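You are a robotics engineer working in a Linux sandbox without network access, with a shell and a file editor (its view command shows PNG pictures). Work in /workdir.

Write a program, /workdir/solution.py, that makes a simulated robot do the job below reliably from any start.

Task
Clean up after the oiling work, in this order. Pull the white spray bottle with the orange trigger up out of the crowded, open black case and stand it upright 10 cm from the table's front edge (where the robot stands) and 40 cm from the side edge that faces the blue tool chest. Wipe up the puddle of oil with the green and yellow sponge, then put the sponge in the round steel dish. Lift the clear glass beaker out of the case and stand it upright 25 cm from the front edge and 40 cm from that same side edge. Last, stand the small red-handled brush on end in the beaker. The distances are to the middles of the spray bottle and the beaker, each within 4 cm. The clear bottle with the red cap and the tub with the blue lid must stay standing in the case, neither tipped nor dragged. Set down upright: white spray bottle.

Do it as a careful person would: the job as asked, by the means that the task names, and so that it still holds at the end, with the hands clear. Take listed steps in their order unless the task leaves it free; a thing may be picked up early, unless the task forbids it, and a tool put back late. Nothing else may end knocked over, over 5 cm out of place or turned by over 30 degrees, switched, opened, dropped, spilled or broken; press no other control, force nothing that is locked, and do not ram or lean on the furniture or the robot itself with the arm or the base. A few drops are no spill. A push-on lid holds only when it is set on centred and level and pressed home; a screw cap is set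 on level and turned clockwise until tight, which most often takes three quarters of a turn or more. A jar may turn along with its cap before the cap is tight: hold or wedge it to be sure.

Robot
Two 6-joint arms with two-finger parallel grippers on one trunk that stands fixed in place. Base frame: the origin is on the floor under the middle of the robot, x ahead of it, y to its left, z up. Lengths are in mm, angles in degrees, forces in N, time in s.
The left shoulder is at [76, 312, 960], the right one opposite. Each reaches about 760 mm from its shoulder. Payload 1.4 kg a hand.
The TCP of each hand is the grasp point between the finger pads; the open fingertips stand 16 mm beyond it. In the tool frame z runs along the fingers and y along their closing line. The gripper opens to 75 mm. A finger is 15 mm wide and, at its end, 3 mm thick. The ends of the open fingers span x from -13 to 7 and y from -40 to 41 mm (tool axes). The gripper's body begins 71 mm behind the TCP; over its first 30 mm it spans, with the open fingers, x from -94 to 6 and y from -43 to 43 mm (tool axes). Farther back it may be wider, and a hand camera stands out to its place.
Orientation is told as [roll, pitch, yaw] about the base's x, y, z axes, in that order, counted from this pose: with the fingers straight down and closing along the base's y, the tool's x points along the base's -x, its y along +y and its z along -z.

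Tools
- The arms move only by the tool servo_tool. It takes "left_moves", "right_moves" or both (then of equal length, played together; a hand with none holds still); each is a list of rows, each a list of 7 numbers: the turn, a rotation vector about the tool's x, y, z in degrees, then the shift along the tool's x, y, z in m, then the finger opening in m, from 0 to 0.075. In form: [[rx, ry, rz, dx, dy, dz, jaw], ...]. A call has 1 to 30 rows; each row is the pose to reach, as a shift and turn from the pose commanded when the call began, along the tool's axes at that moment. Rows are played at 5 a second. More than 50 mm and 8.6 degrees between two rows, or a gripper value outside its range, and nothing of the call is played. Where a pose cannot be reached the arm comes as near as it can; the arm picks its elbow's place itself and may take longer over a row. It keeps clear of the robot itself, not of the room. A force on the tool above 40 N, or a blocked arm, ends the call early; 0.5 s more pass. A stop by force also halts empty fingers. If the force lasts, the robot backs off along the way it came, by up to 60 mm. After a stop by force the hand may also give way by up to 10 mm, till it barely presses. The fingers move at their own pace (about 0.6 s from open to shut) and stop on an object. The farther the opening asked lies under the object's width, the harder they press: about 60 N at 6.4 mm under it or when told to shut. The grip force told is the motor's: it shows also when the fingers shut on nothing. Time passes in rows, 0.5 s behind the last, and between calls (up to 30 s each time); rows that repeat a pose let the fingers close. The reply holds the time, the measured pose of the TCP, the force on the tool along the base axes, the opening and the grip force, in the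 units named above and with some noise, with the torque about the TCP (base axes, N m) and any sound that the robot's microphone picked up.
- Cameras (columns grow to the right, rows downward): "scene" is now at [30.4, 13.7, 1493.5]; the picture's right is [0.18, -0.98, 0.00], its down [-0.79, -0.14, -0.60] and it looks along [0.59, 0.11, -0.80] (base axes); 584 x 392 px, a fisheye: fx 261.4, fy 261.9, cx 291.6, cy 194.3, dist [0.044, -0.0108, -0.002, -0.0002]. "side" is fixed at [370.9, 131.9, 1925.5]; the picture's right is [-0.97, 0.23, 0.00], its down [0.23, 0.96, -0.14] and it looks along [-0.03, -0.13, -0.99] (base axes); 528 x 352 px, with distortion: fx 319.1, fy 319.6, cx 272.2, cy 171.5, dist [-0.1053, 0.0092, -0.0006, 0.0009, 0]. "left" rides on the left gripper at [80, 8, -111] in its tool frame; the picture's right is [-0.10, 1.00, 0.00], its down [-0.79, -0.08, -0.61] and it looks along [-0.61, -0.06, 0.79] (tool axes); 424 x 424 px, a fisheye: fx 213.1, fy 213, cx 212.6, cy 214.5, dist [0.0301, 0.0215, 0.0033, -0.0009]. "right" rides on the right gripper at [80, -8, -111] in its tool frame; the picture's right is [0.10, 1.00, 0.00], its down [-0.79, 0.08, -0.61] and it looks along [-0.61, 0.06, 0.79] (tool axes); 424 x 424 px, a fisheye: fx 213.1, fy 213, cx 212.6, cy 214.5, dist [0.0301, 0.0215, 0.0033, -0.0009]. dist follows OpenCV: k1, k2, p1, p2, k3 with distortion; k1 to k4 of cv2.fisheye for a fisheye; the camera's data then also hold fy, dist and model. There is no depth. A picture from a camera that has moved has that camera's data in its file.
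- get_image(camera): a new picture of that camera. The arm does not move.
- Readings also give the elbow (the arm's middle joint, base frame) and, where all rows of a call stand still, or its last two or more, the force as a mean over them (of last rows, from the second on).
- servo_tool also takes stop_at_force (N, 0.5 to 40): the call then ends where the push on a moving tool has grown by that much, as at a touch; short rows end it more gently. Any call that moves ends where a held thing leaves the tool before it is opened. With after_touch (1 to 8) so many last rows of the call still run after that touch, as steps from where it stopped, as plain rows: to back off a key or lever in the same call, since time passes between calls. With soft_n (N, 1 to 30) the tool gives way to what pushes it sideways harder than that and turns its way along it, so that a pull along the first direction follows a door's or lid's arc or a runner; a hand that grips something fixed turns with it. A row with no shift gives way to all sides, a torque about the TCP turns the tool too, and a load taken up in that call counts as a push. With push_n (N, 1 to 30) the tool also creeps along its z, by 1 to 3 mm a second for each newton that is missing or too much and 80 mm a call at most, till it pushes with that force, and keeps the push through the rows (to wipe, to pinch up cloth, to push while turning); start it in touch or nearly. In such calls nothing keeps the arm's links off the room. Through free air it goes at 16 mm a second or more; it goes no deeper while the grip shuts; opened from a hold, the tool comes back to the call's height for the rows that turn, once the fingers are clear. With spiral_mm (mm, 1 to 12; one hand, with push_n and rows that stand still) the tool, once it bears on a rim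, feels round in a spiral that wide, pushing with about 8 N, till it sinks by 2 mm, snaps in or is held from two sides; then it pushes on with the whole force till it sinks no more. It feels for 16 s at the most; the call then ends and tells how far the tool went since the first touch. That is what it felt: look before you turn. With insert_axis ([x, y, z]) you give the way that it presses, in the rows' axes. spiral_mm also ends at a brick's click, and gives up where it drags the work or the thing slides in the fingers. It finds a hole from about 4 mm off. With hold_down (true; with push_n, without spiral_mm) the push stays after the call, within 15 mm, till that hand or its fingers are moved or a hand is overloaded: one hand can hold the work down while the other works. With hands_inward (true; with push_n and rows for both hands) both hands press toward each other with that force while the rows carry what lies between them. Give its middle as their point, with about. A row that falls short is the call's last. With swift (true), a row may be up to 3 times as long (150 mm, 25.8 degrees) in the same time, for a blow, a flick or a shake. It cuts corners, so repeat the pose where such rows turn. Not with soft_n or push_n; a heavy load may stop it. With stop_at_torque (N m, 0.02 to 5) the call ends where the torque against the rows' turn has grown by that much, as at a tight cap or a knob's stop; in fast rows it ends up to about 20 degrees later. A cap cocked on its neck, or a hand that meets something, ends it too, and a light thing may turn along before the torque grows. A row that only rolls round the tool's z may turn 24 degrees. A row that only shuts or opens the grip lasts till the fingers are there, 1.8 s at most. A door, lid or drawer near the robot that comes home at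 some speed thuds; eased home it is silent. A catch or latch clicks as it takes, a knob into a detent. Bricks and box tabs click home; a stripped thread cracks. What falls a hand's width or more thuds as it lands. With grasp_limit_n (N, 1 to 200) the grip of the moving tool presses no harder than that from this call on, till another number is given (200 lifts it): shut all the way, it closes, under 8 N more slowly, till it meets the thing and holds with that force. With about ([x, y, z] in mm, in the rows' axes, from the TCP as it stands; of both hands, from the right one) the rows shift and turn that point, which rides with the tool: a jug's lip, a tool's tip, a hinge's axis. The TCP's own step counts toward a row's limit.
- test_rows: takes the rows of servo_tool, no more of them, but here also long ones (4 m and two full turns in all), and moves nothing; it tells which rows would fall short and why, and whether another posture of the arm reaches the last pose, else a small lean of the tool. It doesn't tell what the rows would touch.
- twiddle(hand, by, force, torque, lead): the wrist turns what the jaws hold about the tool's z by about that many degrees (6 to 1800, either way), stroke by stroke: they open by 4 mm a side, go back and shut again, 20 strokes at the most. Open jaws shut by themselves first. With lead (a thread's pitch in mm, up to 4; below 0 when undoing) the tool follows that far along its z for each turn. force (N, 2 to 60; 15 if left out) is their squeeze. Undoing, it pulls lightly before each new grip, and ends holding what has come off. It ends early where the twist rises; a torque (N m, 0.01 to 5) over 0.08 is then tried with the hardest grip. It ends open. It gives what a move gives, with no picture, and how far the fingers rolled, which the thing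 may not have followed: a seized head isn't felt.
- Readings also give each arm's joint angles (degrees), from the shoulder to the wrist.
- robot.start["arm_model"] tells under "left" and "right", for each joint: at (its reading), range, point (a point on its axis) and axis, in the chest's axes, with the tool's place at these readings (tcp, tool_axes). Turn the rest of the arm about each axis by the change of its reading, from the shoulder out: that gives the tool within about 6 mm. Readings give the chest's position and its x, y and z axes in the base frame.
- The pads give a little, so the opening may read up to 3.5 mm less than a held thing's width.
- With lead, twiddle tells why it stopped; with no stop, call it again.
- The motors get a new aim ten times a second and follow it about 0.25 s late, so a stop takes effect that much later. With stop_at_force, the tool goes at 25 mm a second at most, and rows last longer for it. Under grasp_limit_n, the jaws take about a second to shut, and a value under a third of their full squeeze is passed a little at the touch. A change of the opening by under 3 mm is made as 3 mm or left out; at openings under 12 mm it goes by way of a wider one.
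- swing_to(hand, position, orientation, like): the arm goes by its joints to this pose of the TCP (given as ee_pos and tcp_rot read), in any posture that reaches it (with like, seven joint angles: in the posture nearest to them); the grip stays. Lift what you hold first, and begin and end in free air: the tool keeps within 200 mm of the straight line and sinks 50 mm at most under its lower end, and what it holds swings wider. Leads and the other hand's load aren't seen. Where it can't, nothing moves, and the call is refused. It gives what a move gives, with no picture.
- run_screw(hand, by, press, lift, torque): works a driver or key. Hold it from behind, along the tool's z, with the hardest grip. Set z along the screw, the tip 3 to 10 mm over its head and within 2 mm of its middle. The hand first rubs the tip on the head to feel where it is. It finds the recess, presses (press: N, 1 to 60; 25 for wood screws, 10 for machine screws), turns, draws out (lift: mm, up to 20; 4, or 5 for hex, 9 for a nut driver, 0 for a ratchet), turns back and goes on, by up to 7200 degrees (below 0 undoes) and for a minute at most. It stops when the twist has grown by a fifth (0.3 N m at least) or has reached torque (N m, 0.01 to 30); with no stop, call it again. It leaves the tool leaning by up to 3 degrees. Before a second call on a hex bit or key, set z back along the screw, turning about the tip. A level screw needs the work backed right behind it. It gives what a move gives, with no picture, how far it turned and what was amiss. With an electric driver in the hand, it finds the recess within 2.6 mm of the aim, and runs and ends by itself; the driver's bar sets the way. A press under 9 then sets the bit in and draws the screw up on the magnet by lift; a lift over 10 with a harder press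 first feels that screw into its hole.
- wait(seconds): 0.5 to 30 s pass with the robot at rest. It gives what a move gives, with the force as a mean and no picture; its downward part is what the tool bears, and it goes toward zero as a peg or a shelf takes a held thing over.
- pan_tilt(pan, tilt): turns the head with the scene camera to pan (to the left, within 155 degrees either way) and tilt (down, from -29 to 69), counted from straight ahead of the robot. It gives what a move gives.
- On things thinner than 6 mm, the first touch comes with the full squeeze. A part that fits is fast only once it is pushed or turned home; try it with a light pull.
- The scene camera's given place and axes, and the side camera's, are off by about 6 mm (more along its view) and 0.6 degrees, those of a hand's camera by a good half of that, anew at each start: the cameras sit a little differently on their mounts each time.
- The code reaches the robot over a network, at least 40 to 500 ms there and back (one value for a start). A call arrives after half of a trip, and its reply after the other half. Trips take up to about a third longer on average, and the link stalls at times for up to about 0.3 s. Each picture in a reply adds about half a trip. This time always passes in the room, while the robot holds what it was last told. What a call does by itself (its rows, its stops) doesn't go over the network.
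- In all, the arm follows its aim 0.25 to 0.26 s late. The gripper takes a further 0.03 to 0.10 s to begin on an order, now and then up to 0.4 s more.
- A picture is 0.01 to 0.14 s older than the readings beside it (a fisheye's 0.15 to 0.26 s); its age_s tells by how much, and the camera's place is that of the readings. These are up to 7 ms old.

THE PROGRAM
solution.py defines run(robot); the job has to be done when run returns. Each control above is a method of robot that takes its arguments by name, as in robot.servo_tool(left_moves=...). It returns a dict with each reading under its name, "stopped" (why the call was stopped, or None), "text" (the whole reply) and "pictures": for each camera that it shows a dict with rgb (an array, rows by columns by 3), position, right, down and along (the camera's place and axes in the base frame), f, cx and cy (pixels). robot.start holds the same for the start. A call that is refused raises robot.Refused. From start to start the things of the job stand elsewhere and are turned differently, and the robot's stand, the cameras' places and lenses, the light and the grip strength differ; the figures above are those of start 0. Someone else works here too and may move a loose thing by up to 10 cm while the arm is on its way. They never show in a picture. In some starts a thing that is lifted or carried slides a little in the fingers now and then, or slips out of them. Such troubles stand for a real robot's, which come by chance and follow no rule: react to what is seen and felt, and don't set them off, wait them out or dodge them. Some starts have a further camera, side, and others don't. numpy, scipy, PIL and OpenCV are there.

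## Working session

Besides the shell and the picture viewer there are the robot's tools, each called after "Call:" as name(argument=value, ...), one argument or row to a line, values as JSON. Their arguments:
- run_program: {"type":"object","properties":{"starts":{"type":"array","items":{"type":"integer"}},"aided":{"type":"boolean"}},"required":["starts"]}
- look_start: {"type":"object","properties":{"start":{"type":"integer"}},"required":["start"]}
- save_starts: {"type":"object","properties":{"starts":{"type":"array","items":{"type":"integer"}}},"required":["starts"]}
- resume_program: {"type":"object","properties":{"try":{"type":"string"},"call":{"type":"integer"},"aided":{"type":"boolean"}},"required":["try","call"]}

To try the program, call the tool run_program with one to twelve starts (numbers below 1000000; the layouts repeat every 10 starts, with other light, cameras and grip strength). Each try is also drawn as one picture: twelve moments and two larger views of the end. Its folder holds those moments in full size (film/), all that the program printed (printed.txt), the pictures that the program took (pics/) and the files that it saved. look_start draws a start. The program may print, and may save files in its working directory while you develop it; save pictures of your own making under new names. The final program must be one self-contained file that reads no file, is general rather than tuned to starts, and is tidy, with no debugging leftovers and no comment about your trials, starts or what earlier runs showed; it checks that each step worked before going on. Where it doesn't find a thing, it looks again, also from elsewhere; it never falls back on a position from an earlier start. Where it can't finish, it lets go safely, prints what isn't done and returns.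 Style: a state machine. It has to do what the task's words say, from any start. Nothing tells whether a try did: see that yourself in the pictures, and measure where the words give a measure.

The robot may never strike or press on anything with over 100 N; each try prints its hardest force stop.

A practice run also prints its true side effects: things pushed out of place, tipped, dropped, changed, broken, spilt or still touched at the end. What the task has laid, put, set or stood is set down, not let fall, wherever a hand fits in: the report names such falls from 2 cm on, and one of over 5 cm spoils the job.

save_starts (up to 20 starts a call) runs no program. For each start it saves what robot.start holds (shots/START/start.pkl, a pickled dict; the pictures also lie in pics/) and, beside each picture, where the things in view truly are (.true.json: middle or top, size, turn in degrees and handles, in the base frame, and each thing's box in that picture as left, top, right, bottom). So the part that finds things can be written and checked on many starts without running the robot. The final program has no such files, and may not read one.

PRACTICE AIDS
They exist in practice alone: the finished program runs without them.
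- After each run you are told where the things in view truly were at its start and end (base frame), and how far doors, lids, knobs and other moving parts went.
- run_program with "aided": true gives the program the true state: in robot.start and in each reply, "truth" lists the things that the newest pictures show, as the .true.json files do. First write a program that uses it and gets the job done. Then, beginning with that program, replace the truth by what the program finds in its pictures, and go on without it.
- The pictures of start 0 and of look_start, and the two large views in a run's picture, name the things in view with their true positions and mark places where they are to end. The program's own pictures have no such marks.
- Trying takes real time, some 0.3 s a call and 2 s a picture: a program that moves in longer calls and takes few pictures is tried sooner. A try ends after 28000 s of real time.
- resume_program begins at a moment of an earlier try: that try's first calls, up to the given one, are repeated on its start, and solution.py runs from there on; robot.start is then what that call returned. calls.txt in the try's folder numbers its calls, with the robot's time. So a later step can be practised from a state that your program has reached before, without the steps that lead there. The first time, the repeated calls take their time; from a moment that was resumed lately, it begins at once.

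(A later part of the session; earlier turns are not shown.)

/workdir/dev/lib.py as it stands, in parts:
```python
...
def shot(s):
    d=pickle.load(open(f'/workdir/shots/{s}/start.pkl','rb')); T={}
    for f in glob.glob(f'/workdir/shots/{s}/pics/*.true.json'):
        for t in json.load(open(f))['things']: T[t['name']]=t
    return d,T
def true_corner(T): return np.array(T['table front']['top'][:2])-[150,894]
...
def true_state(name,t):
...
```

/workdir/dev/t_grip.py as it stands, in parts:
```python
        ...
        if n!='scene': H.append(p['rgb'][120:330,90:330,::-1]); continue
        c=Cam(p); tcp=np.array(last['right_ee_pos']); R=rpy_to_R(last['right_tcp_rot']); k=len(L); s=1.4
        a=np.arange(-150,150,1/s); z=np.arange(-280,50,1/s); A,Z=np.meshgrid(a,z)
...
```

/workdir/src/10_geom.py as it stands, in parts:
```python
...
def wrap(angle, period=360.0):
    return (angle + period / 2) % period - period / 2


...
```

```bash
cd /workdir && cat src/20_view.py
```

```text
# ------------------------------------------------------------------ pictures

def blur(image, sigma):
    return cv2.GaussianBlur(image, (0, 0), sigma, borderType=cv2.BORDER_REFLECT)


def disc(radius):
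    return cv2.getStructuringElement(cv2.MORPH_ELLIPSE, (2 * radius + 1,) * 2)


def sample(image, pixels):
    """The image at any array of (column, row) places; zero outside."""
    flat = np.asarray(pixels, np.float32).reshape(-1, 2)
    padded = np.pad(flat, ((0, -len(flat) % 1024), (0, 0))).reshape(-1, 1024, 2)
    values = cv2.remap(np.asarray(image, np.float32), padded, None, cv2.INTER_LINEAR)
    channels = image.shape[2:]
    return values.reshape((-1,) + channels)[:len(flat)].reshape(pixels.shape[:-1] + channels)


def ramp(value, zero, one):
    """0 at zero, 1 at one, and straight in between."""
    return np.clip((value - zero) / (one - zero), 0, 1)


class View:
    """A fisheye picture with its camera's pose, and its colours relative to the table's wood."""

    def __init__(self, picture):
        self.rgb = picture["rgb"].astype(np.float32)
        self.focal = np.array([picture["f"], picture.get("fy", picture["f"])])
        self.centre = np.array([picture["cx"], picture["cy"]])
        self.distortion = np.asarray(picture.get("dist", np.zeros(4)), float)[:4]
        axes = np.stack([picture["right"], picture["down"], picture["along"]], 1)
        self.pose = shift(picture["position"]) @ turn(rotation_vector(axes))
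        rows, columns = self.rgb.shape[:2]
        self.pixels = grid(np.arange(rows), np.arange(columns))[..., ::-1]
        self.open = (norm(self.pixels - self.centre) < 0.53 * columns).astype(np.float32)

    def _bend(self, angle):
        return 1 + angle ** 2 * np.polyval(self.distortion[::-1], angle ** 2)

    def project(self, points, pose=None):
        pose = self.pose if pose is None else pose
        local = (points - position(pose)) @ pose[:3, :3]
        radius = np.hypot(local[..., 0], local[..., 1]) + 1e-9
        angle = np.minimum(np.arctan2(radius, local[..., 2]), 1.7)
        return local[..., :2] * (angle * self._bend(angle) / radius)[..., None] * self.focal \
            + self.centre

    def rays(self, pixels):
        offset = (pixels - self.centre) / self.focal
        radius = norm(offset) + 1e-9
        angle = radius
        for _ in range(6):
            angle = radius / self._bend(angle)
        local = np.concatenate([offset * (np.sin(angle) / radius)[..., None],
                                np.cos(angle)[..., None]], -1)
        return local @ self.pose[:3, :3].T

    def at(self, layer, points):
        return sample(layer, self.project(points))

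    @cached_property
    def colour(self):
        """The logarithm of each channel over that of the wood."""
        image = blur(self.rgb, 0.6) + 4
        rays = self.rays(self.pixels[::3, ::3])
        reach = (TABLE_Z - self.pose[2, 3]) / np.minimum(rays[..., 2], -1e-3)
        x, y, _ = np.moveaxis(position(self.pose) + rays * reach[..., None], -1, 0)
        near = image[::3, ::3][(x > 200) & (x < 1000) & (abs(y) < 800)]
        near = near if len(near) > 100 else image.reshape(-1, 3)
        grey = near.mean(1)
        return np.log(image / np.median(near[grey > 0.72 * np.percentile(grey, 92)], 0))

    @cached_property
    def layers(self):
        """How much each pixel looks like each material, from 0 to 1."""
        light = self.colour.mean(2)
        red = self.colour[..., 0] - self.colour[..., 1]
        blue = self.colour[..., 2] - self.colour[..., 1]
        lit = ramp(light, -2.6, -2.0)
        layers = {
            "wood": ramp(light, -0.6, -0.35) * ramp(light, 0.4, 0.25) * ramp(abs(blue), 0.17, 0.11)
            * ramp(abs(red + 0.45 * blue), 0.08, 0.05),
            "green": ramp(red, -0.15, -0.45) * ramp(blue, 0.1, -0.05) * lit,
            "red": ramp(red, 0.15, 0.55) * ramp(blue, -0.25, -0.05) * lit,
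            "orange": ramp(red, 0.05, 0.2) * ramp(blue, -0.2, -0.55) * lit,
            "yellow": ramp(red, 0.15, 0.05) * ramp(red, -0.3, -0.15) * ramp(blue, -0.12, -0.3) * lit,
            "blue": ramp(blue, 0.22, 0.36) * ramp(red, -0.15, -0.28) * lit,
            "grey": ramp(blue - red, 0.06, 0.16) * ramp(blue - red, 0.5, 0.36)
            * ramp(light, -1.3, -0.9),
            "dark": ramp(light, -0.5, -1.2),
        }
        layers["white"] = layers["grey"] * ramp(light, -0.85, -0.5)
        layers["pale"] = np.maximum(layers["grey"], layers["orange"])
        layers["steel"] = ramp(blue - red, 0.08, 0.16) * ramp(blue - red, 0.5, 0.36) \
            * ramp(light, -1.5, -1.1)
        return {name: (layer * self.open).astype(np.float32) for name, layer in layers.items()}

    @cached_property
    def edges(self):
        """The structure tensor of the brightness."""
        down, right = np.gradient(np.log(blur(self.rgb.mean(2), 0.7) + 25))
        return blur(np.dstack([right * right, right * down, down * down]), 1.0)

    def fingertip(self, expected):
        """The pixel of the fingertip near the expected one, if it stands out clearly."""
        zoom = 4
        steps = np.arange(-16, 16, 1 / zoom)
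        light = sample(self.colour.mean(2), expected + grid(steps, steps)[..., ::-1])
        dark = light < -0.51
        labels = cv2.connectedComponents(dark.astype(np.uint8))[1]
        finger = dark & (labels == np.bincount(labels[-1][dark[-1]], minlength=2).argmax())
        top = finger.any(1).argmax()
        if not 4 * zoom < top < len(steps) - 4 * zoom:
            return None
        beyond = light[top - 4 * zoom:top - zoom][:, finger[top + zoom]]
        if not 2 < finger[top + 3 * zoom].sum() / zoom < 7.5 or np.median(beyond) < -0.29:
            return None
        return expected + [steps[finger[top + 2 * zoom]].mean(), steps[top]]


def band_pass(values, mask, fine, wide):
    """The detail between two widths inside a mask, and the weight that it deserves."""
    mask = mask.astype(np.float32)
    near, far = blur(mask, fine), blur(mask, wide)
    detail = blur(values * mask, fine) / (near + 1e-3) - blur(values * mask, wide) / (far + 1e-3)
    return detail, np.clip(2 * near - 1, 0, 1) * mask


def fit_line(points, direction, within):
    """The point and direction of the line, near a direction, that most of the points lie on."""
    best = np.empty((0, 2))
    for angle in np.radians(np.arange(-within, within + 0.1, 0.25) + direction):
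        across = points @ [-np.sin(angle), np.cos(angle)]
        order = np.sort(across)
        counts = np.searchsorted(order, order + 5) - np.arange(len(order))
        if counts.max() > len(best):
            best = points[abs(across - order[counts.argmax()] - 2.5) <= 2.5]
    if len(best) < 60:
        raise Trouble("an edge of the table is not in sight")
    return best.mean(0), np.linalg.svd(best - best.mean(0), full_matrices=False)[2][0]


class Table:
    """The table top as the head camera sees it: its corner, its edges and its grain."""

    STEP = 2.5
    CELLS = at_height(grid(np.arange(100, 1100, STEP), np.arange(-750, 950, STEP)), TABLE_Z)
    COARSE, FINE = (2.8, 12.0), (1.2, 5.6)

    def __init__(self, views):
        self.grain = np.mean([view.at(self._grain(view), self.CELLS) for view in views], 0)
        wood = np.mean([view.at(view.layers["wood"], self.CELLS) for view in views], 0) > 0.6
        opened = cv2.morphologyEx(wood.astype(np.uint8), cv2.MORPH_OPEN, disc(2))
        count, labels, stats, _ = cv2.connectedComponentsWithStats(opened)
        if count < 2 or stats[1:, 4].max() * self.STEP ** 2 < 2e5:
            raise Trouble("the table is not in sight")
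        top = labels == 1 + stats[1:, 4].argmax()
        front, along_front = fit_line(self._edge(top, 0), 90, 35)
        yaw = wrap(heading(along_front) - 90, 180)
        side, along_side = fit_line(self._edge(top, 1), yaw, 2)
        reach = np.linalg.solve(np.stack([along_front, -along_side], 1), side - front)[0]
        # x runs inwards from the front edge, y inwards from the edge beside the tool chest.
        self.corner = on_table(*(front + reach * along_front), yaw)
        self.inside = transform(invert(self.corner), self.CELLS)[..., :2].min(-1)
        if (top & (self.inside < -20)).sum() > 400:
            raise Trouble("an edge of the table is hidden")
        self.wood = cv2.erode((wood & (self.inside > 0)).astype(np.uint8), disc(2)) > 0

    @staticmethod
    def _grain(view):
        return 0.4 * view.colour[..., 1] + 0.6 * view.colour[..., 2]

    def _edge(self, top, axis):
        """The places where the top begins along an axis: the innermost steep fall of light."""
        light = np.moveaxis(np.exp(self.grain), axis, 0)
        top, cells = np.moveaxis(top, axis, 0), np.moveaxis(self.CELLS, axis, 0)
        points = []
        for column, first in enumerate(top.argmax(0)):
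            if 6 < first < len(top) - 30 and top[first:first + 16, column].all():
                profile = light[first - 5:first + 16, column]
                level = np.median(profile[-5:])
                below = np.flatnonzero(profile[:-5] < 0.8 * level)
                if len(below):
                    last = below[-1]
                    part = ramp(0.8 * level, profile[last], profile[last + 1] + 1e-6)
                    place = cells[first - 5 + last, column, :2].copy()
                    place[axis] += (part - 0.4) * self.STEP
                    points.append(place)
        if len(points) < 60:
            raise Trouble("an edge of the table is not in sight")
        return np.array(points)

    def spot(self, from_front, from_side):
        return transform(self.corner, [[from_front, from_side, 0]])[0, :2]

    def from_edges(self, place):
        """The distances of a place from the front edge and from the side edge."""
        return transform(invert(self.corner), at_height(np.atleast_2d(place), TABLE_Z))[:, :2]

    def _cell(self, places):
        return ((places[..., :2] - self.CELLS[0, 0, :2]) / self.STEP)[..., ::-1]

    def register(self, view, search):
        """The camera pose under which the view's grain lies on the table's, and how sure that is.

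        With search, turns of several degrees are tried first. Returns None without a good match.
        """
        reach = norm(self.CELLS[..., :2] - position(view.pose)[:2])
        steep = reach < 2.3 * (view.pose[2, 3] - TABLE_Z)
        rows, columns = np.nonzero(steep & self.wood)
        if len(rows) < 1500:
            return None
        window = np.s_[rows.min():rows.max() + 1, columns.min():columns.max() + 1]
        cells, usable, reference = self.CELLS[window], (steep & self.wood)[window], self.grain[window]
        wood = cv2.erode((view.layers["wood"] > 0.5).astype(np.uint8), disc(2))
        image = np.dstack([blur(self._grain(view), 0.8), wood])

        def laid_flat(pose, widths):
            seen = sample(image, view.project(cells, pose))
            return band_pass(seen[..., 0], usable & (seen[..., 1] > 0.9), *widths)

        pose = view.pose
        if search:
            pose = self._search_turn(pose, cells, *laid_flat(pose, self.COARSE))
        prior = np.diag([1 / 5.0 ** 2] * 3 + [1 / 25.0 ** 2] * 3)
        for widths in [self.COARSE] * 4 + [self.FINE] * 6:
            seen, weight = laid_flat(pose, widths)
            used = weight > 0.3
            if used.sum() < 1200:
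                return None
            known = band_pass(reference, weight > 0, *widths)[0]
            seen *= known[used].std() / (seen[used].std() + 1e-9)
            slope = np.stack(np.gradient((seen + known) / 2, self.STEP), -1)[used]
            rays = cells[used] - position(pose)
            slope = np.column_stack([slope, -(slope * rays[:, :2]).sum(1) / rays[:, 2]])
            jacobian = np.hstack([np.radians(np.cross(rays, slope)), slope])
            miss = (seen - known)[used]
            scale = 1.48 * np.median(abs(miss)) + 1e-6
            trust = weight[used] / (1 + (miss / 2 / scale) ** 2) ** 2 / (3.5 * widths[0] * scale) ** 2
            information = jacobian.T * trust @ jacobian + prior
            pull = jacobian.T * trust @ miss - prior @ difference(pose, view.pose)
            step = 1.3 * np.linalg.solve(information, pull)
            pose = nudged(pose, step)
        match = np.corrcoef(np.clip(seen[used], -0.04, 0.04), np.clip(known[used], -0.04, 0.04))[0, 1]
        view.match = match, abs(step).max(), used.sum()
        return (pose, np.linalg.inv(information)) if match > 0.55 and abs(step).max() < 0.6 else None

    def _search_turn(self, pose, cells, seen, weight):
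        """The turn of the camera, in coarse steps, under which the grain matches best."""
        chosen = np.flatnonzero(weight > 0.5)
        if len(chosen) < 500:
            return pose
        chosen = chosen[::max(1, len(chosen) // 1200)]
        values = np.clip(seen.ravel()[chosen], -0.04, 0.04)
        rays = cells.reshape(-1, 3)[chosen] - position(pose)
        steps = np.arange(-7.5, 7.6, 1.25)
        turns = grid(steps, steps, steps).reshape(-1, 3)
        pivot = transform(pose, [[0, 0, 135]])[0]
        poses = shift(pivot) @ turn(turns) @ shift(-pivot) @ pose
        rays = transform(turn(turns), rays)
        origins = position(poses)[:, None]
        places = origins + rays * ((TABLE_Z - origins[..., 2]) / rays[..., 2])[..., None]
        known, known_weight = band_pass(self.grain, self.wood, *self.COARSE)
        known = sample(np.clip(known, -0.04, 0.04) * known_weight, self._cell(places))
        return poses[np.argmax(known @ values / (norm(known) + 1e-3))]
```

```bash
cd /workdir && cat src/30_things.py
```

```text
# ------------------------------------------------------------------ things

def patch(xs, ys, zs):
    return grid(*map(np.atleast_1d, (xs, ys, zs))).reshape(-1, 3)


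def frame(half_x, half_y, z, corner=8, centre=(0, 0)):
    """Points along the straight parts of a rectangle's outline."""
    xs = np.linspace(corner - half_x, half_x - corner, 7)
    ys = np.linspace(corner - half_y, half_y - corner, 7)
    return np.vstack([patch(xs, [-half_y, half_y], z), patch([-half_x, half_x], ys, z)]) + [*centre, 0]


def flanks(profile, z, margin):
    """Points along both sides of a flat shape that is given as (x, half width)."""
    return np.array([(x, side * (half + margin), z) for x, half in profile for side in (-1, 1)])


@dataclass(frozen=True, eq=False)
class Kind:
    """What a thing looks like and what room it takes, in its own frame on the table.

    colours: (layer, points, weight); a negative weight asks for the layer's absence. The first
    point of all is the one by which candidates are sought. rings: (radius, z, weight) of round
    outlines. solids: upright prisms (x, y, half x, half y, corner radius, top). period: the turn
    after which it looks the same, 0 if it is round.
    """
    name: str
    solids: tuple
    colours: tuple = ()
    rings: tuple = ()
    walls: float = 0.0
    period: float = 0.0
    enough: float = 0.7


HANDLE_PROFILE = ((-74, 9), (-64, 12), (-52, 11), (-38, 9), (-24, 8), (-10, 11), (0, 16), (8, 18))
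BRISTLE_PROFILE = ((46, 20), (56, 20), (66, 20), (76, 20))

SPRAY = Kind(
    "spray bottle", period=360, enough=0.62,
    solids=((0, 0, 42, 26, 22, 105), (0, 0, 30, 20, 18, 140), (9, 0, 49, 12, 4, 225)),
    colours=(("white", patch([8, -22, -7, 23, 40], [0, -10, 10], 223), 3),
             ("white", patch([-30, -10, 15, 42], [-11, 11], 204), 2),
             ("white", patch(-36, [-9, 0, 9], [190, 205]), 1),
             ("orange", patch([50, 56], [-6, 0, 6], 222), 2),
             ("pale", np.vstack([circle(1, 0, 10) * [38, 22, 0] + [0, 0, z] for z in (25, 85)]), 1.5),
             ("pale", circle(14, 172, 8), 1)))
SPONGE = Kind(
    "sponge", period=180, solids=((0, 0, 48, 33, 8, 32),),
    colours=(("green", patch([0, -25, 25], [0, -15, 15], 31), 1),
             ("green", frame(45, 29.5, 31), 2), ("green", frame(51, 35.5, 31), -2)))
BRUSH = Kind(
    "brush", period=360, enough=0.66, solids=((-41, 0, 41, 12, 8, 13), (41, 0, 42, 20, 3, 13)),
    colours=(("red", patch([-35, -78, -60, -20, -5, 9], 0, 10), 2),
             ("red", flanks(HANDLE_PROFILE, 8, -3), 2), ("red", flanks(HANDLE_PROFILE, 8, 4), -1.5),
             ("red", np.vstack([patch(17, [-10, 0, 10], 11), patch(-87, [-3, 3], 7)]), -1),
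             ("dark", np.vstack([flanks(BRISTLE_PROFILE, 9, -3), patch([46, 79], [-8, 8], 9)]), 2),
             ("dark", np.vstack([flanks(BRISTLE_PROFILE, 6, 6), patch(89, [-8, 8], 6)]), -1)))
DISH = Kind(
    "dish", enough=0.6, solids=((0, 0, 75, 75, 75, 42),), rings=((74, 42, 2),),
    colours=(("steel", np.vstack([circle(20, 42, 6), circle(45, 42, 12)]), 1),
             ("steel", circle(69, 42), 2), ("steel", circle(83, 42), -1.5)))
BEAKER = Kind(
    "beaker", enough=0.3, solids=((0, 0, 36, 36, 36, 95),),
    rings=((34.5, 94, 3), (32, 3, 1.5)), walls=2)
BOTTLE = Kind(
    "clear bottle", enough=0.75, solids=((0, 0, 39, 39, 39, 190), (0, 0, 22, 22, 22, 247)),
    colours=(("red", circle(5, 246, 3), 1), ("red", np.vstack([circle(15, 245), circle(15, 227)]), 2),
             ("red", circle(34, 237), -1)))
TUB = Kind(
    "tub", solids=((0, 0, 43, 43, 43, 50),),
    colours=(("blue", circle(15, 49, 5), 1), ("blue", circle(39, 49), 2), ("blue", circle(50, 49), -1)))
CASE = Kind(
    "case", period=360, enough=0.7,
    solids=((0, 0, 92, 142, 28, 28), (135, 0, 45, 142, 10, 40), (225, 0, 47, 142, 28, 52)),
    colours=(("dark", patch([200, 130, 250], [0, -100, 100], 40), 1),
             ("dark", np.vstack([frame(84, 135, 26, 30), frame(82, 135, 40, 30, (183, 0))]), 2),
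             ("dark", np.vstack([patch(np.linspace(-60, 240, 9), [-150, 150], 28),
                                 patch([-112, 282], np.linspace(-100, 100, 6), 36)]), -2)))


@dataclass(frozen=True, eq=False)
class Thing:
    kind: Kind
    pose: np.ndarray
    score: float = 1.0

    @property
    def place(self):
        return position(self.pose)[:2]

    def distance(self, points):
        """How far points lie outside the thing."""
        local = (points - position(self.pose)) @ self.pose[:3, :3]
        distances = []
        for x, y, half_x, half_y, radius, top in self.kind.solids:
            beside = abs(local[..., :2] - [x, y]) - [half_x - radius, half_y - radius]
            beside = norm(np.maximum(beside, 0)) + np.minimum(beside.max(-1), 0) - radius
            above = local[..., 2] - top
            distances.append(np.hypot(np.maximum(beside, 0), np.maximum(above, 0))
                             + np.minimum(np.maximum(beside, above), 0))
        return np.min(distances, 0)


def outline_strength(view, points, tangents):
    """How clearly an edge runs through each point along its tangent, and whether it is in sight."""
    pixels = view.project(points)
    along = view.project(points + tangents) - pixels
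    u, v = np.moveaxis(along / (norm(along)[..., None] + 1e-9), -1, 0)
    uu, uv, vv = np.moveaxis(sample(view.edges, pixels), -1, 0)
    across = np.sqrt(np.maximum(uu * v * v - 2 * uv * u * v + vv * u * u, 0))
    lengthwise = np.sqrt(np.maximum(uu * u * u + 2 * uv * u * v + vv * v * v, 0))
    strength = np.maximum(across - lengthwise, 0)
    return strength / (strength + 0.012 + lengthwise), sample(view.open, pixels)


def likeness(kind, view, poses):
    """How well a view fits a thing of this kind at each of the poses, from 0 to 1."""
    parts = []
    for layer, points, weight in kind.colours:
        pixels = view.project(transform(poses, points))
        seen, visible = sample(view.layers[layer], pixels), sample(view.open, pixels)
        parts.append((seen if weight > 0 else visible - seen, visible, abs(weight)))
    for radius, z, weight in kind.rings:
        ring = circle(radius, z, 32)
        tangents = np.cross(UP, ring) / radius
        strength, visible = outline_strength(view, transform(poses, ring), tangents)
        parts.append((strength * visible, visible, weight))
    if kind.walls:
        radius, top, _ = kind.rings[0]
        sight = (position(poses) - position(view.pose)) * [1, 1, 0]
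        sine = np.minimum(radius / norm(sight), 1)[:, None]
        sight /= norm(sight)[:, None]
        beside = np.cross(UP, sight) * np.sqrt(1 - sine ** 2)
        feet = position(poses)[:, None] + (radius - 1) * np.stack([beside - sight * sine,
                                                                   -beside - sight * sine], 1)
        points = feet[:, :, None] + np.linspace(10, top - 8, 8)[:, None] * UP
        strength, visible = outline_strength(view, points.reshape(len(poses), -1, 3), UP)
        parts.append((strength * visible, visible, kind.walls))
    total = sum(weight * seen.mean(-1) for seen, _, weight in parts)
    in_sight = sum(weight * visible.mean(-1) for _, visible, weight in parts)
    return total / np.maximum(in_sight, 0.8 * sum(weight for *_, weight in parts))


def locate(kind, views, places, floor=0.0):
    """The thing of this kind that fits the views best at one of the places, however poorly."""
    def rate(states):
        poses = raised(on_table(*states.T), floor)
        return np.mean([likeness(kind, view, poses) for view in views], 0)

    if kind.colours:
        layer, points, _ = kind.colours[0]
        spots = at_height(places, TABLE_Z + floor + points[0, 2])
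        hints = np.mean([view.at(view.layers[layer], spots) for view in views], 0)
        places = places[np.argsort(-hints)[:max(40, (hints > 0.5).sum())]]
        places = places[::max(1, len(places) * int(max(1, kind.period / 10)) // 12000)]
    yaws = np.arange(0, kind.period or 1, 10)
    states = np.hstack([np.repeat(places, len(yaws), 0), np.tile(yaws, len(places))[:, None]])
    if kind.period:
        states[:, :2] -= transform(turn(states[:, 2:] * UP), points[:1])[:, 0, :2]
    scores = np.concatenate([rate(part) for part in np.array_split(states, 1 + len(states) // 4000)])
    moves = grid([0, -1, 1], [0, -1, 1], [0, -1, 1] if kind.period else [0]).reshape(-1, 3)
    found = []
    for _ in range(4):
        state = states[scores.argmax()]
        scores[(norm(states[:, :2] - state[:2]) < 15) & (abs(wrap(states[:, 2] - state[2])) < 30)] = -1
        for step in (3, 3, 3, 1.5, 1.5, 0.7, 0.7, 0.35):
            nearby = rate(state + step * moves)
            state = state + step * moves[nearby.argmax()]
        found.append(Thing(kind, raised(on_table(*state), floor), nearby.max()))
    return max(found, key=lambda thing: thing.score)
```

```bash
cd /workdir && cat src/40_arm.py
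```

```text
# ------------------------------------------------------------------ arms

OPEN = 75.0


def skew(vector):
    return np.swapaxes(np.cross(vector[..., None, :], np.eye(3)), -1, -2)


def finger_points(jaw):
    """Points on the outline of both fingers, in tool axes."""
    points = []
    for z, back, thickness in ((16, -7, 3), (8, -14, 4), (0, -21, 6), (-16, -36, 11),
                               (-33, -52, 18), (-50, -76, 30), (-62, -100, 37)):
        for x in np.linspace(back, 6, 2 + (6 - back) // 22):
            points += [(x, side * (jaw / 2 + depth), z) for side in (-1, 1) for depth in (0, thickness)]
    return np.array(points, float)


# The rest of the hand as balls (x, y, z, radius) in tool axes: body, motor, camera and its stalk.
HAND_BALLS = np.array(
    [(x, y, -75, 13) for x in (-88, -60, -33, -6) for y in (-33, 0, 33)]
    + [(-44, 0, -112, 32), (-44, 0, -150, 36), (85, 0, -116, 24), (25, 0, -118, 12), (52, 0, -118, 12)],
    float)


class Chain:
    """The kinematics of one arm, for many postures at a time."""

    def __init__(self, model, chest):
        moving = [index for index, (low, high) in enumerate(model["range"]) if high > low]
        self.moving = moving
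        self.rest = np.array(model["at"], float)[moving]
        self.low, self.high = np.array(model["range"], float)[moving].T
        self.points = transform(chest, np.array(model["point"], float)[moving])
        axes = np.array(model["axis"], float)[moving] @ chest[:3, :3].T
        self.axes = axes / norm(axes)[:, None]
        self.tool = chest @ shift(model["tcp"]) @ turn(rotation_vector(np.array(model["tool_axes"]).T))
        # Below this the elbow is so straight that the hand can no longer be steered well.
        self.low[2] = 20.0

    def forward(self, joints):
        """The tool's pose, and a point and the axis of each joint."""
        angles = np.radians(joints - self.rest)[..., None, None]
        cross = skew(self.axes)
        links = shift(np.zeros(joints.shape + (3,)))
        links[..., :3, :3] += np.sin(angles) * cross + (1 - np.cos(angles)) * cross @ cross
        links[..., :3, 3] = self.points - (links[..., :3, :3] @ self.points[..., None])[..., 0]
        for index in range(1, 6):
            links[..., index, :, :] = links[..., index - 1, :, :] @ links[..., index, :, :]
        points = (links[..., :3, :3] @ self.points[..., None])[..., 0] + position(links)
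        return links[..., 5, :, :] @ self.tool, points, (links[..., :3, :3] @ self.axes[..., None])[..., 0]

    def jacobian(self, joints):
        """The tool's pose, and how a degree at each joint nudges it."""
        pose, points, axes = self.forward(joints)
        swing = np.radians(np.cross(axes, position(pose)[..., None, :] - points))
        return pose, np.swapaxes(np.concatenate([axes, swing], -1), -1, -2)

    def azimuth(self, place):
        """The direction in which a place lies from the shoulder."""
        offset = place[..., :2] - self.points[0, :2]
        return np.degrees(np.arctan2(offset[..., 1], offset[..., 0]))

    def posture(self, azimuth, *others):
        """Joint angles with the arm pointing in a direction."""
        first = np.asarray(azimuth, float) * np.sign(self.axes[0, 2])
        return np.stack(np.broadcast_arrays(first, *others), -1).astype(float)

    def inverse(self, poses, joints=None):
        """Joint angles for poses, and their least distance from a limit (below 0: out of reach)."""
        if joints is None:
            joints = self.posture(self.azimuth(position(poses @ shift(-44, 0, -166))), 25, 90, 40, 90, 0)
        weights = np.array([3.0, 3.0, 3.0, 1.0, 1.0, 1.0])
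        for _ in range(25):
            pose, jacobian = self.jacobian(joints)
            miss = difference(poses, pose) * weights
            if norm(miss).max() < 0.2:
                break
            jacobian = jacobian * weights[:, None]
            square = np.swapaxes(jacobian, -1, -2) @ jacobian + 0.03 * np.eye(6)
            step = np.linalg.solve(square, np.swapaxes(jacobian, -1, -2) @ miss[..., None])[..., 0]
            step *= 25 / np.maximum(abs(step).max(-1, keepdims=True), 25)
            joints = np.clip(joints + step, self.low, self.high)
        return joints, np.where(norm(miss) < 1.0, self.margin(joints), -norm(miss))

    def margin(self, joints):
        return np.minimum(joints - self.low, self.high - joints).min(-1)

    def balls(self, joints):
        """Wrist, forearm and upper arm as balls (x, y, z, radius)."""
        points = self.forward(joints)[1]
        shoulder, elbow, wrist, swivel = (points[..., index, :] for index in range(1, 5))
        centres = [swivel, (swivel + wrist) / 2, (shoulder + elbow) / 2]
        centres += [elbow + part * (wrist - elbow) for part in np.linspace(0, 1, 6)]
        return at_height(np.stack(centres, -2), 45)


class Calibration:
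    """A Kalman filter for how the hand and its camera truly lie against the readings.

    Its state holds an offset for each joint, a nudge of the whole arm and one of the camera.
    """

    PIVOT = np.array([450.0, 0.0, TABLE_Z])

    def __init__(self, chain):
        self.chain = chain
        self.state = np.zeros(18)
        self.spread = np.diag(np.array([1, 1, 1, 3, 3, 3] + [0.7] * 3 + [12] * 3
                                       + [0.3] * 3 + [2.5] * 3) ** 2)
        self.fixes = 0

    def _hand_effect(self, joints):
        pose, jacobian = self.chain.jacobian(joints)
        whole = np.tile(np.eye(6), pose.shape[:-2] + (1, 1))
        whole[..., 3:, :3] = -np.radians(skew(position(pose) - self.PIVOT))
        return np.concatenate([jacobian, whole], -1)

    def error(self, joints):
        """The nudge from the tool's reading to its true pose."""
        return self._hand_effect(joints) @ self.state[:12]

    def mount(self, state=None):
        """The camera's displacement, in tool axes."""
        return nudged(np.eye(4), (self.state if state is None else state)[12:])

    def _update(self, effect, surprise, noise):
        gain = self.spread @ effect.T @ np.linalg.inv(effect @ self.spread @ effect.T + noise)
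        self.state = self.state + gain @ surprise
        self.spread = self.spread - gain @ effect @ self.spread

    def learn_pose(self, joints, expected, seen, uncertainty):
        """Take in that the camera, expected at one pose, was found at another."""
        self.spread[:6, :6] += np.diag([0.06, 0.06, 0.06, 0.15, 0.15, 0.15]) ** 2
        tool = self.chain.forward(joints)[0]
        to_camera = np.eye(6)
        to_camera[3:, :3] = -np.radians(skew(position(expected) - position(tool)))
        effect = to_camera @ np.hstack([self._hand_effect(joints), np.kron(np.eye(2), tool[:3, :3])])
        noise = 4 * uncertainty + np.diag([0.15] * 3 + [0.7] * 3) ** 2
        self._update(effect, difference(seen, expected), noise)
        self.fixes += 1

    def learn_mount(self, view, camera, jaw):
        """Take in where the fingertips show; camera is its nominal pose in tool axes."""
        for side in (-1, 1):
            tip = np.array([6, side * (jaw / 2 + 1.5), 16])
            expected = view.project(tip, self.mount() @ camera)
            seen = view.fingertip(expected)
            if seen is None:
                continue
            effect = np.stack([view.project(tip, self.mount(self.state + unit) @ camera) - expected
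                               for unit in np.eye(18)], 1)
            noise = 1.5 ** 2 * np.eye(2)
            surprise = seen - expected
            if surprise @ np.linalg.solve(effect @ self.spread @ effect.T + noise, surprise) < 11:
                self._update(effect, surprise, noise)


class Link:
    """The robot together with its newest readings."""

    def __init__(self, robot):
        self.robot = robot
        self.readings = robot.start

    def call(self, control, **arguments):
        try:
            reply = getattr(self.robot, control)(**arguments)
        except self.robot.Refused as refusal:
            raise Trouble(f"{control} was refused: {refusal}") from refusal
        if "left_ee_pos" in reply:
            self.readings = reply
        return reply

    def picture(self, camera):
        return View(self.call("get_image", camera=camera)["pictures"][camera])


class Arm:
    """One arm, moved by true poses."""

    def __init__(self, link, name):
        self.link, self.name = link, name
        start = link.readings
        chest = shift(start["chest position"]) @ turn(rotation_vector(np.array(start["chest axes"]).T))
        self.chain = Chain(start["arm_model"][name], chest)
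        self.calibration = Calibration(self.chain)
        self.jaw = OPEN
        outwards = 1 if name == "left" else -1
        self.parked = self.chain.posture(65 * outwards, -10, 90, 70, 90, 0)

    def read(self, what):
        return np.array(self.link.readings[f"{self.name}_{what}"], float)

    @property
    def joints(self):
        return self.read("joint angles")[self.chain.moving]

    @property
    def reading(self):
        angles = Rotation.from_euler("xyz", self.read("tcp_rot"), degrees=True)
        return shift(self.read("ee_pos")) @ turn(angles.as_rotvec(degrees=True)) @ FINGERS_DOWN

    @property
    def pose(self):
        return nudged(self.reading, self.calibration.error(self.joints))

    def pose_at(self, joints):
        return nudged(self.chain.forward(joints)[0], self.calibration.error(joints))

    def as_read(self, poses, joints):
        return nudged(poses, -self.calibration.error(joints))

    def solve(self, poses):
        """Joint angles for true poses, and their margins."""
        joints = self.chain.inverse(poses)[0]
        return self.chain.inverse(self.as_read(poses, joints), joints)

    def play(self, readings, hold=1, **options):
        """Play poses, given as they are to read, one a row; returns why it stopped, if it did."""
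        for first in range(0, len(readings), 24):
            steps = invert(self.reading) @ readings[first:first + 24]
            rows = [[*rotation_vector(step), *position(step) / 1000, self.jaw / 1000] for step in steps]
            rows = np.array(rows + rows[-1:] * hold).round(5).tolist()
            stopped = self.link.call("servo_tool", **{f"{self.name}_moves": rows}, **options)["stopped"]
            if stopped:
                return stopped
        return None

    def follow(self, corners, step=30.0, step_angle=6.0, **options):
        """Go straight from one true pose to the next; returns why it stopped, if it did."""
        ends = [self.pose, *corners]
        poses = np.concatenate([line(start, end, step, step_angle) for start, end in zip(ends, corners)])
        joints, margins = self.solve(poses)
        if margins.min() < -12:
            raise Trouble(f"the {self.name} arm cannot reach along its way")
        return self.play(self.as_read(poses, joints), **options)

    def sweep(self, postures):
        """Go by the joints from one posture to the next; returns why it stopped, if it did."""
        joints = self.between([self.joints, *postures])
        return self.play(self.chain.forward(joints)[0])

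    def between(self, postures):
        """The postures, a row apart, on the way through the given ones."""
        legs = []
        for start, end in zip(postures, postures[1:]):
            poses = self.chain.forward(np.linspace(start, end, 21))[0]
            steps = difference(poses[1:], poses[:-1])
            count = 20 * max(norm(steps[:, 3:]).max() / 38, norm(steps[:, :3]).max() / 7)
            legs.append(np.linspace(start, end, int(count) + 2)[1:])
        return np.concatenate(legs)

    def settle(self, target, tolerance=1.5):
        """Correct what sag and friction have left of the way to a pose."""
        for _ in range(3):
            miss = difference(target, self.pose)
            if norm(miss[3:]) < tolerance and norm(miss[:3]) < 1.0:
                break
            stopped = self.follow([target], step=10)
            if stopped:
                return stopped
        return None

    def set_jaw(self, jaw, **options):
        self.jaw = jaw
        return self.play(self.reading[None], hold=4, **options)

    def look(self, table):
        """A picture from the hand, posed by the wood grain or else by the calibration."""
        view = self.link.picture(self.name)
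        calibration = self.calibration
        camera = invert(self.reading) @ view.pose
        view.pose = self.pose @ calibration.mount() @ camera
        gap = float(self.read("finger_gap"))
        if gap > self.jaw - 2 and self.jaw > 30:
            calibration.learn_mount(view, camera, gap)
        view.pose = self.pose @ calibration.mount() @ camera
        found = table.register(view, search=False) if calibration.fixes else None
        found = found or table.register(view, search=True)
        if found:
            calibration.learn_pose(self.joints, view.pose, *found)
        view.pose = self.pose @ calibration.mount() @ camera
        view.registered = found is not None
        return view
```

```bash
cd /workdir && cat dev/wrap.py dev/lib.py dev/mont.py dev/t_find.py dev/e4.py
```

```text
# ---- development wrapper
import pickle as _pickle, sys as _sys, traceback as _tb
class _Rec:
    def __init__(s,r): s._r=r; s.start=r.start; s.Refused=r.Refused; s.log=[('start',{},r.start)]
    def __getattr__(s,n):
        f=getattr(s._r,n)
        def g(**k):
            r=f(**k); s.log.append((n,k,r)); return r
        return g
_NOTES=[]; _REC=None
def note(*a):
    with open('debug.txt','a') as f, np.printoptions(precision=1,suppress=True,linewidth=220):
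        print(len(_REC.log)-1,*a,file=f)
def keep(kind,**k): _NOTES.append((len(_REC.log)-1,kind,k))
_run=run
def run(robot):
    global _REC
    _REC=_Rec(robot)
    try: _run(_REC)
    finally:
        _pickle.dump(_REC.log,open('log.pkl','wb')); _pickle.dump(_NOTES,open('notes.pkl','wb'))
import glob,sys,pickle,json,time,os
sys.path.insert(0,'/workdir/dev')
from mont import mont
exec(compile(''.join(open(f).read() for f in sorted(glob.glob('/workdir/src/*.py'))),'sol','exec'))
np.set_printoptions(precision=1,suppress=True,linewidth=200)
def shot(s):
    d=pickle.load(open(f'/workdir/shots/{s}/start.pkl','rb')); T={}
    for f in glob.glob(f'/workdir/shots/{s}/pics/*.true.json'):
        for t in json.load(open(f))['things']: T[t['name']]=t
    return d,T
def true_corner(T): return np.array(T['table front']['top'][:2])-[150,894]
def load(run):
    log=pickle.load(open(f'/workdir/runs/{run}/log.pkl','rb')); notes=pickle.load(open(f'/workdir/runs/{run}/notes.pkl','rb')); return log,notes
def views_of(run):
    log,notes=load(run); poses={i:k['pose'] for i,kind,k in notes if kind=='view'}; out=[]
    for i,(n,k,r) in enumerate(log):
        if n=='get_image':
            v=View(r['pictures'][k['camera']]); v.name=k['camera']; v.index=i; v.truth={t['name']:t for t in r.get('truth',[])}
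            if i in poses: v.pose=poses[i]
            out.append(v)
    return out
def bgr(v): return v.rgb.astype(np.uint8)[...,::-1].copy()
def rect(v,origin,ex,ey,xs,ys,gamma=1,line=20):
    P=origin+xs[None,:,None]*np.array(ex)+ys[:,None,None]*np.array(ey)
    im=cv2.remap(v.rgb,v.project(P).astype(np.float32),None,cv2.INTER_CUBIC); im=(255*(np.clip(im,0,255)/255)**gamma).astype(np.uint8)[...,::-1].copy()
    if line:
      for a,ax in ((xs,0),(ys,1)):
        for val in range(int(np.ceil(a.min()/line))*line,int(a.max())+1,line):
            k=int(np.argmin(abs(a-val))); sl=im[::3,k] if ax==0 else im[k,::3]; sl[:]=(0,0,255) if val==0 else (255,200,0)
    return im
KINDS={'degreaser bottle':SPRAY,'sponge':SPONGE,'grease brush':BRUSH,'parts dish':DISH,'measuring beaker':BEAKER,'white spirit bottle':BOTTLE,'grease lid':TUB,'zip case':CASE}
def true_state(name,t):
    x,y=t['centre'][:2]; yaw=t.get('yaw',0); a=np.radians(yaw)
    if name=='degreaser bottle': x+=6.5*np.cos(a); y+=6.5*np.sin(a); yaw+=180
    if name=='measuring beaker': x-=2*np.cos(a); y-=2*np.sin(a)
    if name=='sponge':
        c=np.array(t['corners'])[:,:2]; yaw=np.nan
        for i in range(4):
            e=c[i]-c[i-1]
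            if abs(norm(e)-89.5)<2.5: yaw=heading(e)
    return np.array([x,y,yaw])
import sys,cv2,numpy as np
def mont(files,cols,out='/workdir/v/a.png',scale=1,labels=None):
    ims=[]
    for i,f in enumerate(files):
        im=cv2.imread(f) if isinstance(f,str) else np.ascontiguousarray(f)
        if scale!=1: im=cv2.resize(im,None,fx=scale,fy=scale,interpolation=cv2.INTER_CUBIC if scale>1 else cv2.INTER_AREA)
        lab=labels[i] if labels else (f.split('/')[-1][:-4] if isinstance(f,str) else '')
        cv2.putText(im,str(lab),(4,14),0,.45,(0,255,255),1); ims.append(im)
    h=max(i.shape[0] for i in ims); w=max(i.shape[1] for i in ims)
    ims=[cv2.copyMakeBorder(i,0,h-i.shape[0],0,w-i.shape[1],0) for i in ims]
    while len(ims)%cols: ims.append(ims[0]*0)
    cv2.imwrite(out,np.vstack([np.hstack(ims[i:i+cols]) for i in range(0,len(ims),cols)]))
if __name__=='__main__': mont(sys.argv[3:],int(sys.argv[1]),scale=float(sys.argv[2]))
from lib import *
runs=sys.argv[2:]; only=sys.argv[1].split(',')
for run in runs:
    V=views_of(run); tb=Table(V[:2]); T=shot(int(run.split('start')[1])%10)[1]; off=position(tb.corner)[:2]-true_corner(T)
    allp=transform(tb.corner,at_height(grid(np.arange(0,560,4),np.arange(0,900,4)).reshape(-1,2),0))[:,:2]
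    for name,kind in KINDS.items():
        if only!=['all'] and kind.name.split()[0] not in only: continue
        ts=true_state(name,T[name]); ts[:2]+=off; out=[]; t0=time.time()
        for v in V[1:]:
            th=locate(kind,[v],allp[norm(allp-ts[:2])<(130 if v.name!='scene' else 2000)],3 if kind in (SPRAY,BEAKER,BOTTLE,TUB) else 0)
            e=np.r_[th.place-ts[:2],wrap(yaw_of(th.pose)-ts[2],kind.period) if kind.period else 0]
            if th.score>.15 and (norm(e[:2])<20 or th.score>kind.enough-.1): out.append('%s%d %.2f(%.0f,%.0f%s)'%(v.name[0],v.index,th.score,e[0],e[1],',%.0f'%e[2] if kind.period else ''))
        print(run[-7:],kind.name,'%.1fs'%((time.time()-t0)/len(V)),*out)
def run(robot):
    link=Link(robot); L=Arm(link,'left'); R=Arm(link,'right')
    link.call('pan_tilt',pan=0,tilt=58)
    for a in (L,R):
        p=a.pose; z=position(p)[2]
        a.follow([tool_pose([*position(p)[:2],max(z+40,1000)],0,20)]); a.sweep([a.parked]); note(a.name,a.joints)
    views=[link.picture('scene') for _ in range(2)]
    tb=Table(views); note('corner',position(tb.corner),yaw_of(tb.corner))
    def look(a,x,y,z,yaw,lean,direct=False):
        T=tool_pose([*tb.spot(x,y),z],yaw,lean); q,m=a.solve(T)
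        if m<1: note('unreachable',x,y,z,m); return
        st=a.follow([T]) if direct else a.sweep([q])
        e0=difference(a.pose,T); a.settle(T); e1=difference(a.pose,T); before=a.pose
        v=a.look(tb); keep('view',hand=a.name,pose=v.pose,tool=a.pose)
        note(a.name,st,'e0',e0,'e1',e1,'jump',difference(a.pose,before),v.registered,np.array(v.match)*[100,10,.001])
    look(R,150,100,1000,0,10); look(R,180,150,900,10,10); look(R,330,120,900,10,25); look(R,200,420,900,60,50)
    look(R,150,100,1000,0,10); R.sweep([R.parked])
    look(L,30,640,1090,0,25); look(L,130,600,1070,0,20); look(L,100,590,1020,-90,15); look(L,100,590,1070,0,20); look(L,230,500,1050,-20,25); look(L,250,500,960,-20,25,True); look(L,230,500,1050,-20,25,True)
    look(L,0,560,1090,0,30); look(L,-10,600,960,0,50,True)
    note(L.calibration.state,R.calibration.state)
```

View /workdir/start0/pics/000_scene.png

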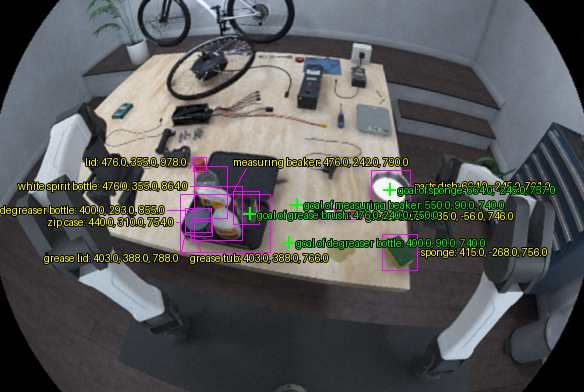

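```bash
cd /workdir && cat > dev/t_layouts.py <<'EOF'
from lib import *
for s in range(10):
    d,T=shot(s); c=true_corner(T)
    out=[]
    for n in ['degreaser bottle','measuring beaker','white spirit bottle','grease lid','sponge','grease brush','parts dish']:
        st=true_state(n,T[n]); out.append('%s(%d,%d,%d)'%(n.split()[-1][:4],st[0],st[1],wrap(st[2])))
    print(s,c,*out, d['left_ee_pos'], d['right_ee_pos'])
print(json.dumps(T,indent=0).replace('\n',' ')[:6000])
EOF
cd dev && python3 t_layouts.py
```

```text
0 [ 300. -310.] bott(400,286,90) beak(476,244,-90) bott(476,355,-90) lid(403,388,-90) spon(415,-268,-143) brus(535,-56,101) dish(664,-245,-85) [251.8, 478.1, 1029.1] [396.9, -299.7, 884.5]
1 [ 250. -360.] bott(350,236,90) beak(426,194,-90) bott(427,305,-90) lid(353,338,-90) spon(406,-257,-148) brus(506,-118,7) dish(640,-282,-103) [265.8, 456.4, 1028.3] [255.2, -101.0, 1030.5]
2 [ 250. -360.] bott(350,236,90) beak(426,194,-90) bott(427,305,-90) lid(353,338,-90) spon(335,-306,-148) brus(516,-104,-26) dish(546,-290,-79) [268.0, 454.7, 1029.6] [286.5, -169.0, 1030.1]
3 [ 250. -360.] bott(350,236,90) beak(435,214,176) bott(427,305,-90) lid(353,338,-90) spon(362,-302,-150) brus(507,-74,158) dish(554,-263,174) [262.7, 459.9, 1028.4] [256.7, -95.9, 1029.8]
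4 [ 300. -360.] bott(400,236,90) beak(476,194,-90) bott(477,305,-90) lid(403,338,-90) spon(349,-253,-173) brus(557,-68,4) dish(620,-199,-162) [260.2, 463.8, 1028.1] [304.0, -148.8, 1028.9]
5 [ 300. -360.] bott(400,236,90) beak(476,194,-90) bott(477,305,-90) lid(403,338,-90) spon(470,-262,-63) brus(542,-54,9) dish(612,-302,-180) [265.4, 462.3, 1027.4] [255.1, -96.2, 1029.4]
6 [ 300. -410.] bott(400,186,90) beak(486,115,86) bott(477,255,-90) lid(403,288,-90) spon(440,-303,-46) brus(545,-140,-16) dish(735,-331,-2) [305.5, 300.0, 1029.2] [275.9, -185.7, 1029.6]
7 [ 350. -360.] bott(450,236,90) beak(526,194,-90) bott(527,305,-90) lid(453,338,-90) spon(484,-319,-46) brus(596,-112,-157) dish(654,-268,106) [266.9, 456.2, 1027.7] [296.4, -151.0, 1030.2]
8 [ 300. -360.] bott(400,236,90) beak(476,194,-90) bott(477,305,-90) lid(403,338,-90) spon(339,-263,-75) brus(549,-159,-96) dish(702,-284,-176) [267.6, 455.6, 1028.0] [248.4, -115.6, 1030.2]
9 [ 250. -310.] bott(350,286,90) beak(426,244,-90) bott(427,355,-90) lid(353,388,-90) spon(413,-269,-122) brus(494,-35,160) dish(553,-175,91) [324.2, 222.4, 1030.0] [256.0, -89.4, 1029.3]
{ "degreaser bottle": { "name": "degreaser bottle", "centre": [ 350.0, 293.0, 855.0 ], "size": [ 99.0, 52.0, 225.0 ], "yaw": -90.0, "tilt": 0, "foot_top_z": [ 743.0, 968.0 ], "box": [ 227, 102, 337, 195 ] }, "table front": { "name": "table front", "top": [ 400.0, 584.0, 740.0 ], "size": [ 1700.0, 260.0 ], "yaw": -90.0 }, "white spirit bottle": { "name": "white spirit bottle", "centre": [ 427.0, 355.0, 864.0 ], "size": [ 76.0, 76.0, 243.0 ], "yaw": -90.0, "tilt": 0, "foot_top_z": [ 743.0, 986.0 ], "box": [ 277, 135, 336, 230 ] }, "grease tub": { "name": "grease tub", "centre": [ 353.0, 388.0, 766.0 ], "size": [ 80.0, 78.0, 45.0 ], "yaw": -90.0, "tilt": 0, "foot_top_z":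 [ 743.0, 788.0 ], "box": [ 282, 97, 316, 132 ] }, "sponge": { "name": "sponge", "centre": [ 413.0, -269.0, 756.0 ], "corners": [ [ 462.0, -247.0, 743.0 ], [ 412.0, -215.0, 743.0 ], [ 364.0, -291.0, 757.0 ], [ 414.0, -323.0, 769.0 ] ], "top_z": 772.0, "box": [ 6, 153, 47, 196 ] }, "parts dish": { "name": "parts dish", "centre": [ 553.0, -175.0, 761.0 ], "size": [ 150.0, 146.0, 42.0 ], "yaw": 91.0, "tilt": 0, "foot_top_z": [ 740.0, 782.0 ], "box": [ 48, 193, 98, 239 ] }, "measuring beaker": { "name": "measuring beaker", "centre": [ 426.0, 242.0, 790.0 ], "size": [ 75.0, 71.0, 95.0 ], "yaw": -90.0, "tilt": 0, "foot_top_z": [ 743.0, 838.0 ], "box": [ 209, 137, 248, 196 ] }, "grease brush": { "name": "grease brush", "centre": [ 494.0, -35.0, 746.0 ], "size": [ 165.0, 38.0, 12.0 ], "yaw": 160.0, "tilt": 0, "foot_top_z": [ 740.0, 753.0 ], "handles": [ [ 539.0, -52.0, 746.0 ] ], "box": [ 100, 158, 121, 216 ] }, "degreaser bottle trigger": { "name": "degreaser bottle trigger", "centre": [ 350.0, 324.0, 923.0 ], "handles": [ [ 350.0, 331.0, 918.0 ] ], "moves": "turns", "axis": [ -1.0, 0.0, 0.0 ], "pivot": [ 350.0, 320.0, 946.0 ], "now": -0.0, "shut_open": [ 0.0, 20.0 ], "box": [ 297, 148, 313, 163 ] }, "lid": { "name": "lid", "centre": [ 427.0, 355.0, 978.0 ], "size": [ 35.0, 35.0, 22.0 ], "yaw": -90.0, "tilt": 0, "foot_top_z": [ 967.0, 989.0 ], "box": [ 317, 223, 344, 250 ] }, "grease lid": { "name": "grease lid", "centre": [ 353.0, 388.0, 788.0 ], "size": [ 86.0, 86.0, 9.0 ], "yaw": -90.0, "tilt": 0, "foot_top_z": [ 783.0, 792.0 ], "box": [ 284, 98, 338, 152 ] }, "zip case": { "name": "zip case", "centre": [ 390.0, 310.0, 754.0 ], "size": [ 179.0, 279.0, 28.0 ], "yaw": 0.0, "tilt": 0, "foot_top_z": [ 740.0, 768.0 ], "box": [ 183, 84, 347, 186 ] }, "zip slider": { "name": "zip slider",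 "centre": [ 293.0, 415.0, 765.0 ], "handles": [ [ 290.0, 415.0, 758.0 ] ], "moves": "slides", "axis": [ 0.0, 1.0, 0.0 ], "now": 197.0, "shut_open": [ 0.0, 197.0 ], "box": [ 319, 87, 330, 96 ] }, "case lid": { "name": "case lid", "centre": [ 572.0, 310.0, 774.0 ], "handles": [ [ 658.0, 310.0, 790.0 ] ], "moves": "turns", "axis": [ 0.0, 1.0, 0.0 ], "pivot": [ 481.0, 310.0, 769.0 ], "now": 170.0, "shut_open": [ 0.0, 170.0 ], "box": [ 197, 183, 315, 250 ] } }
```

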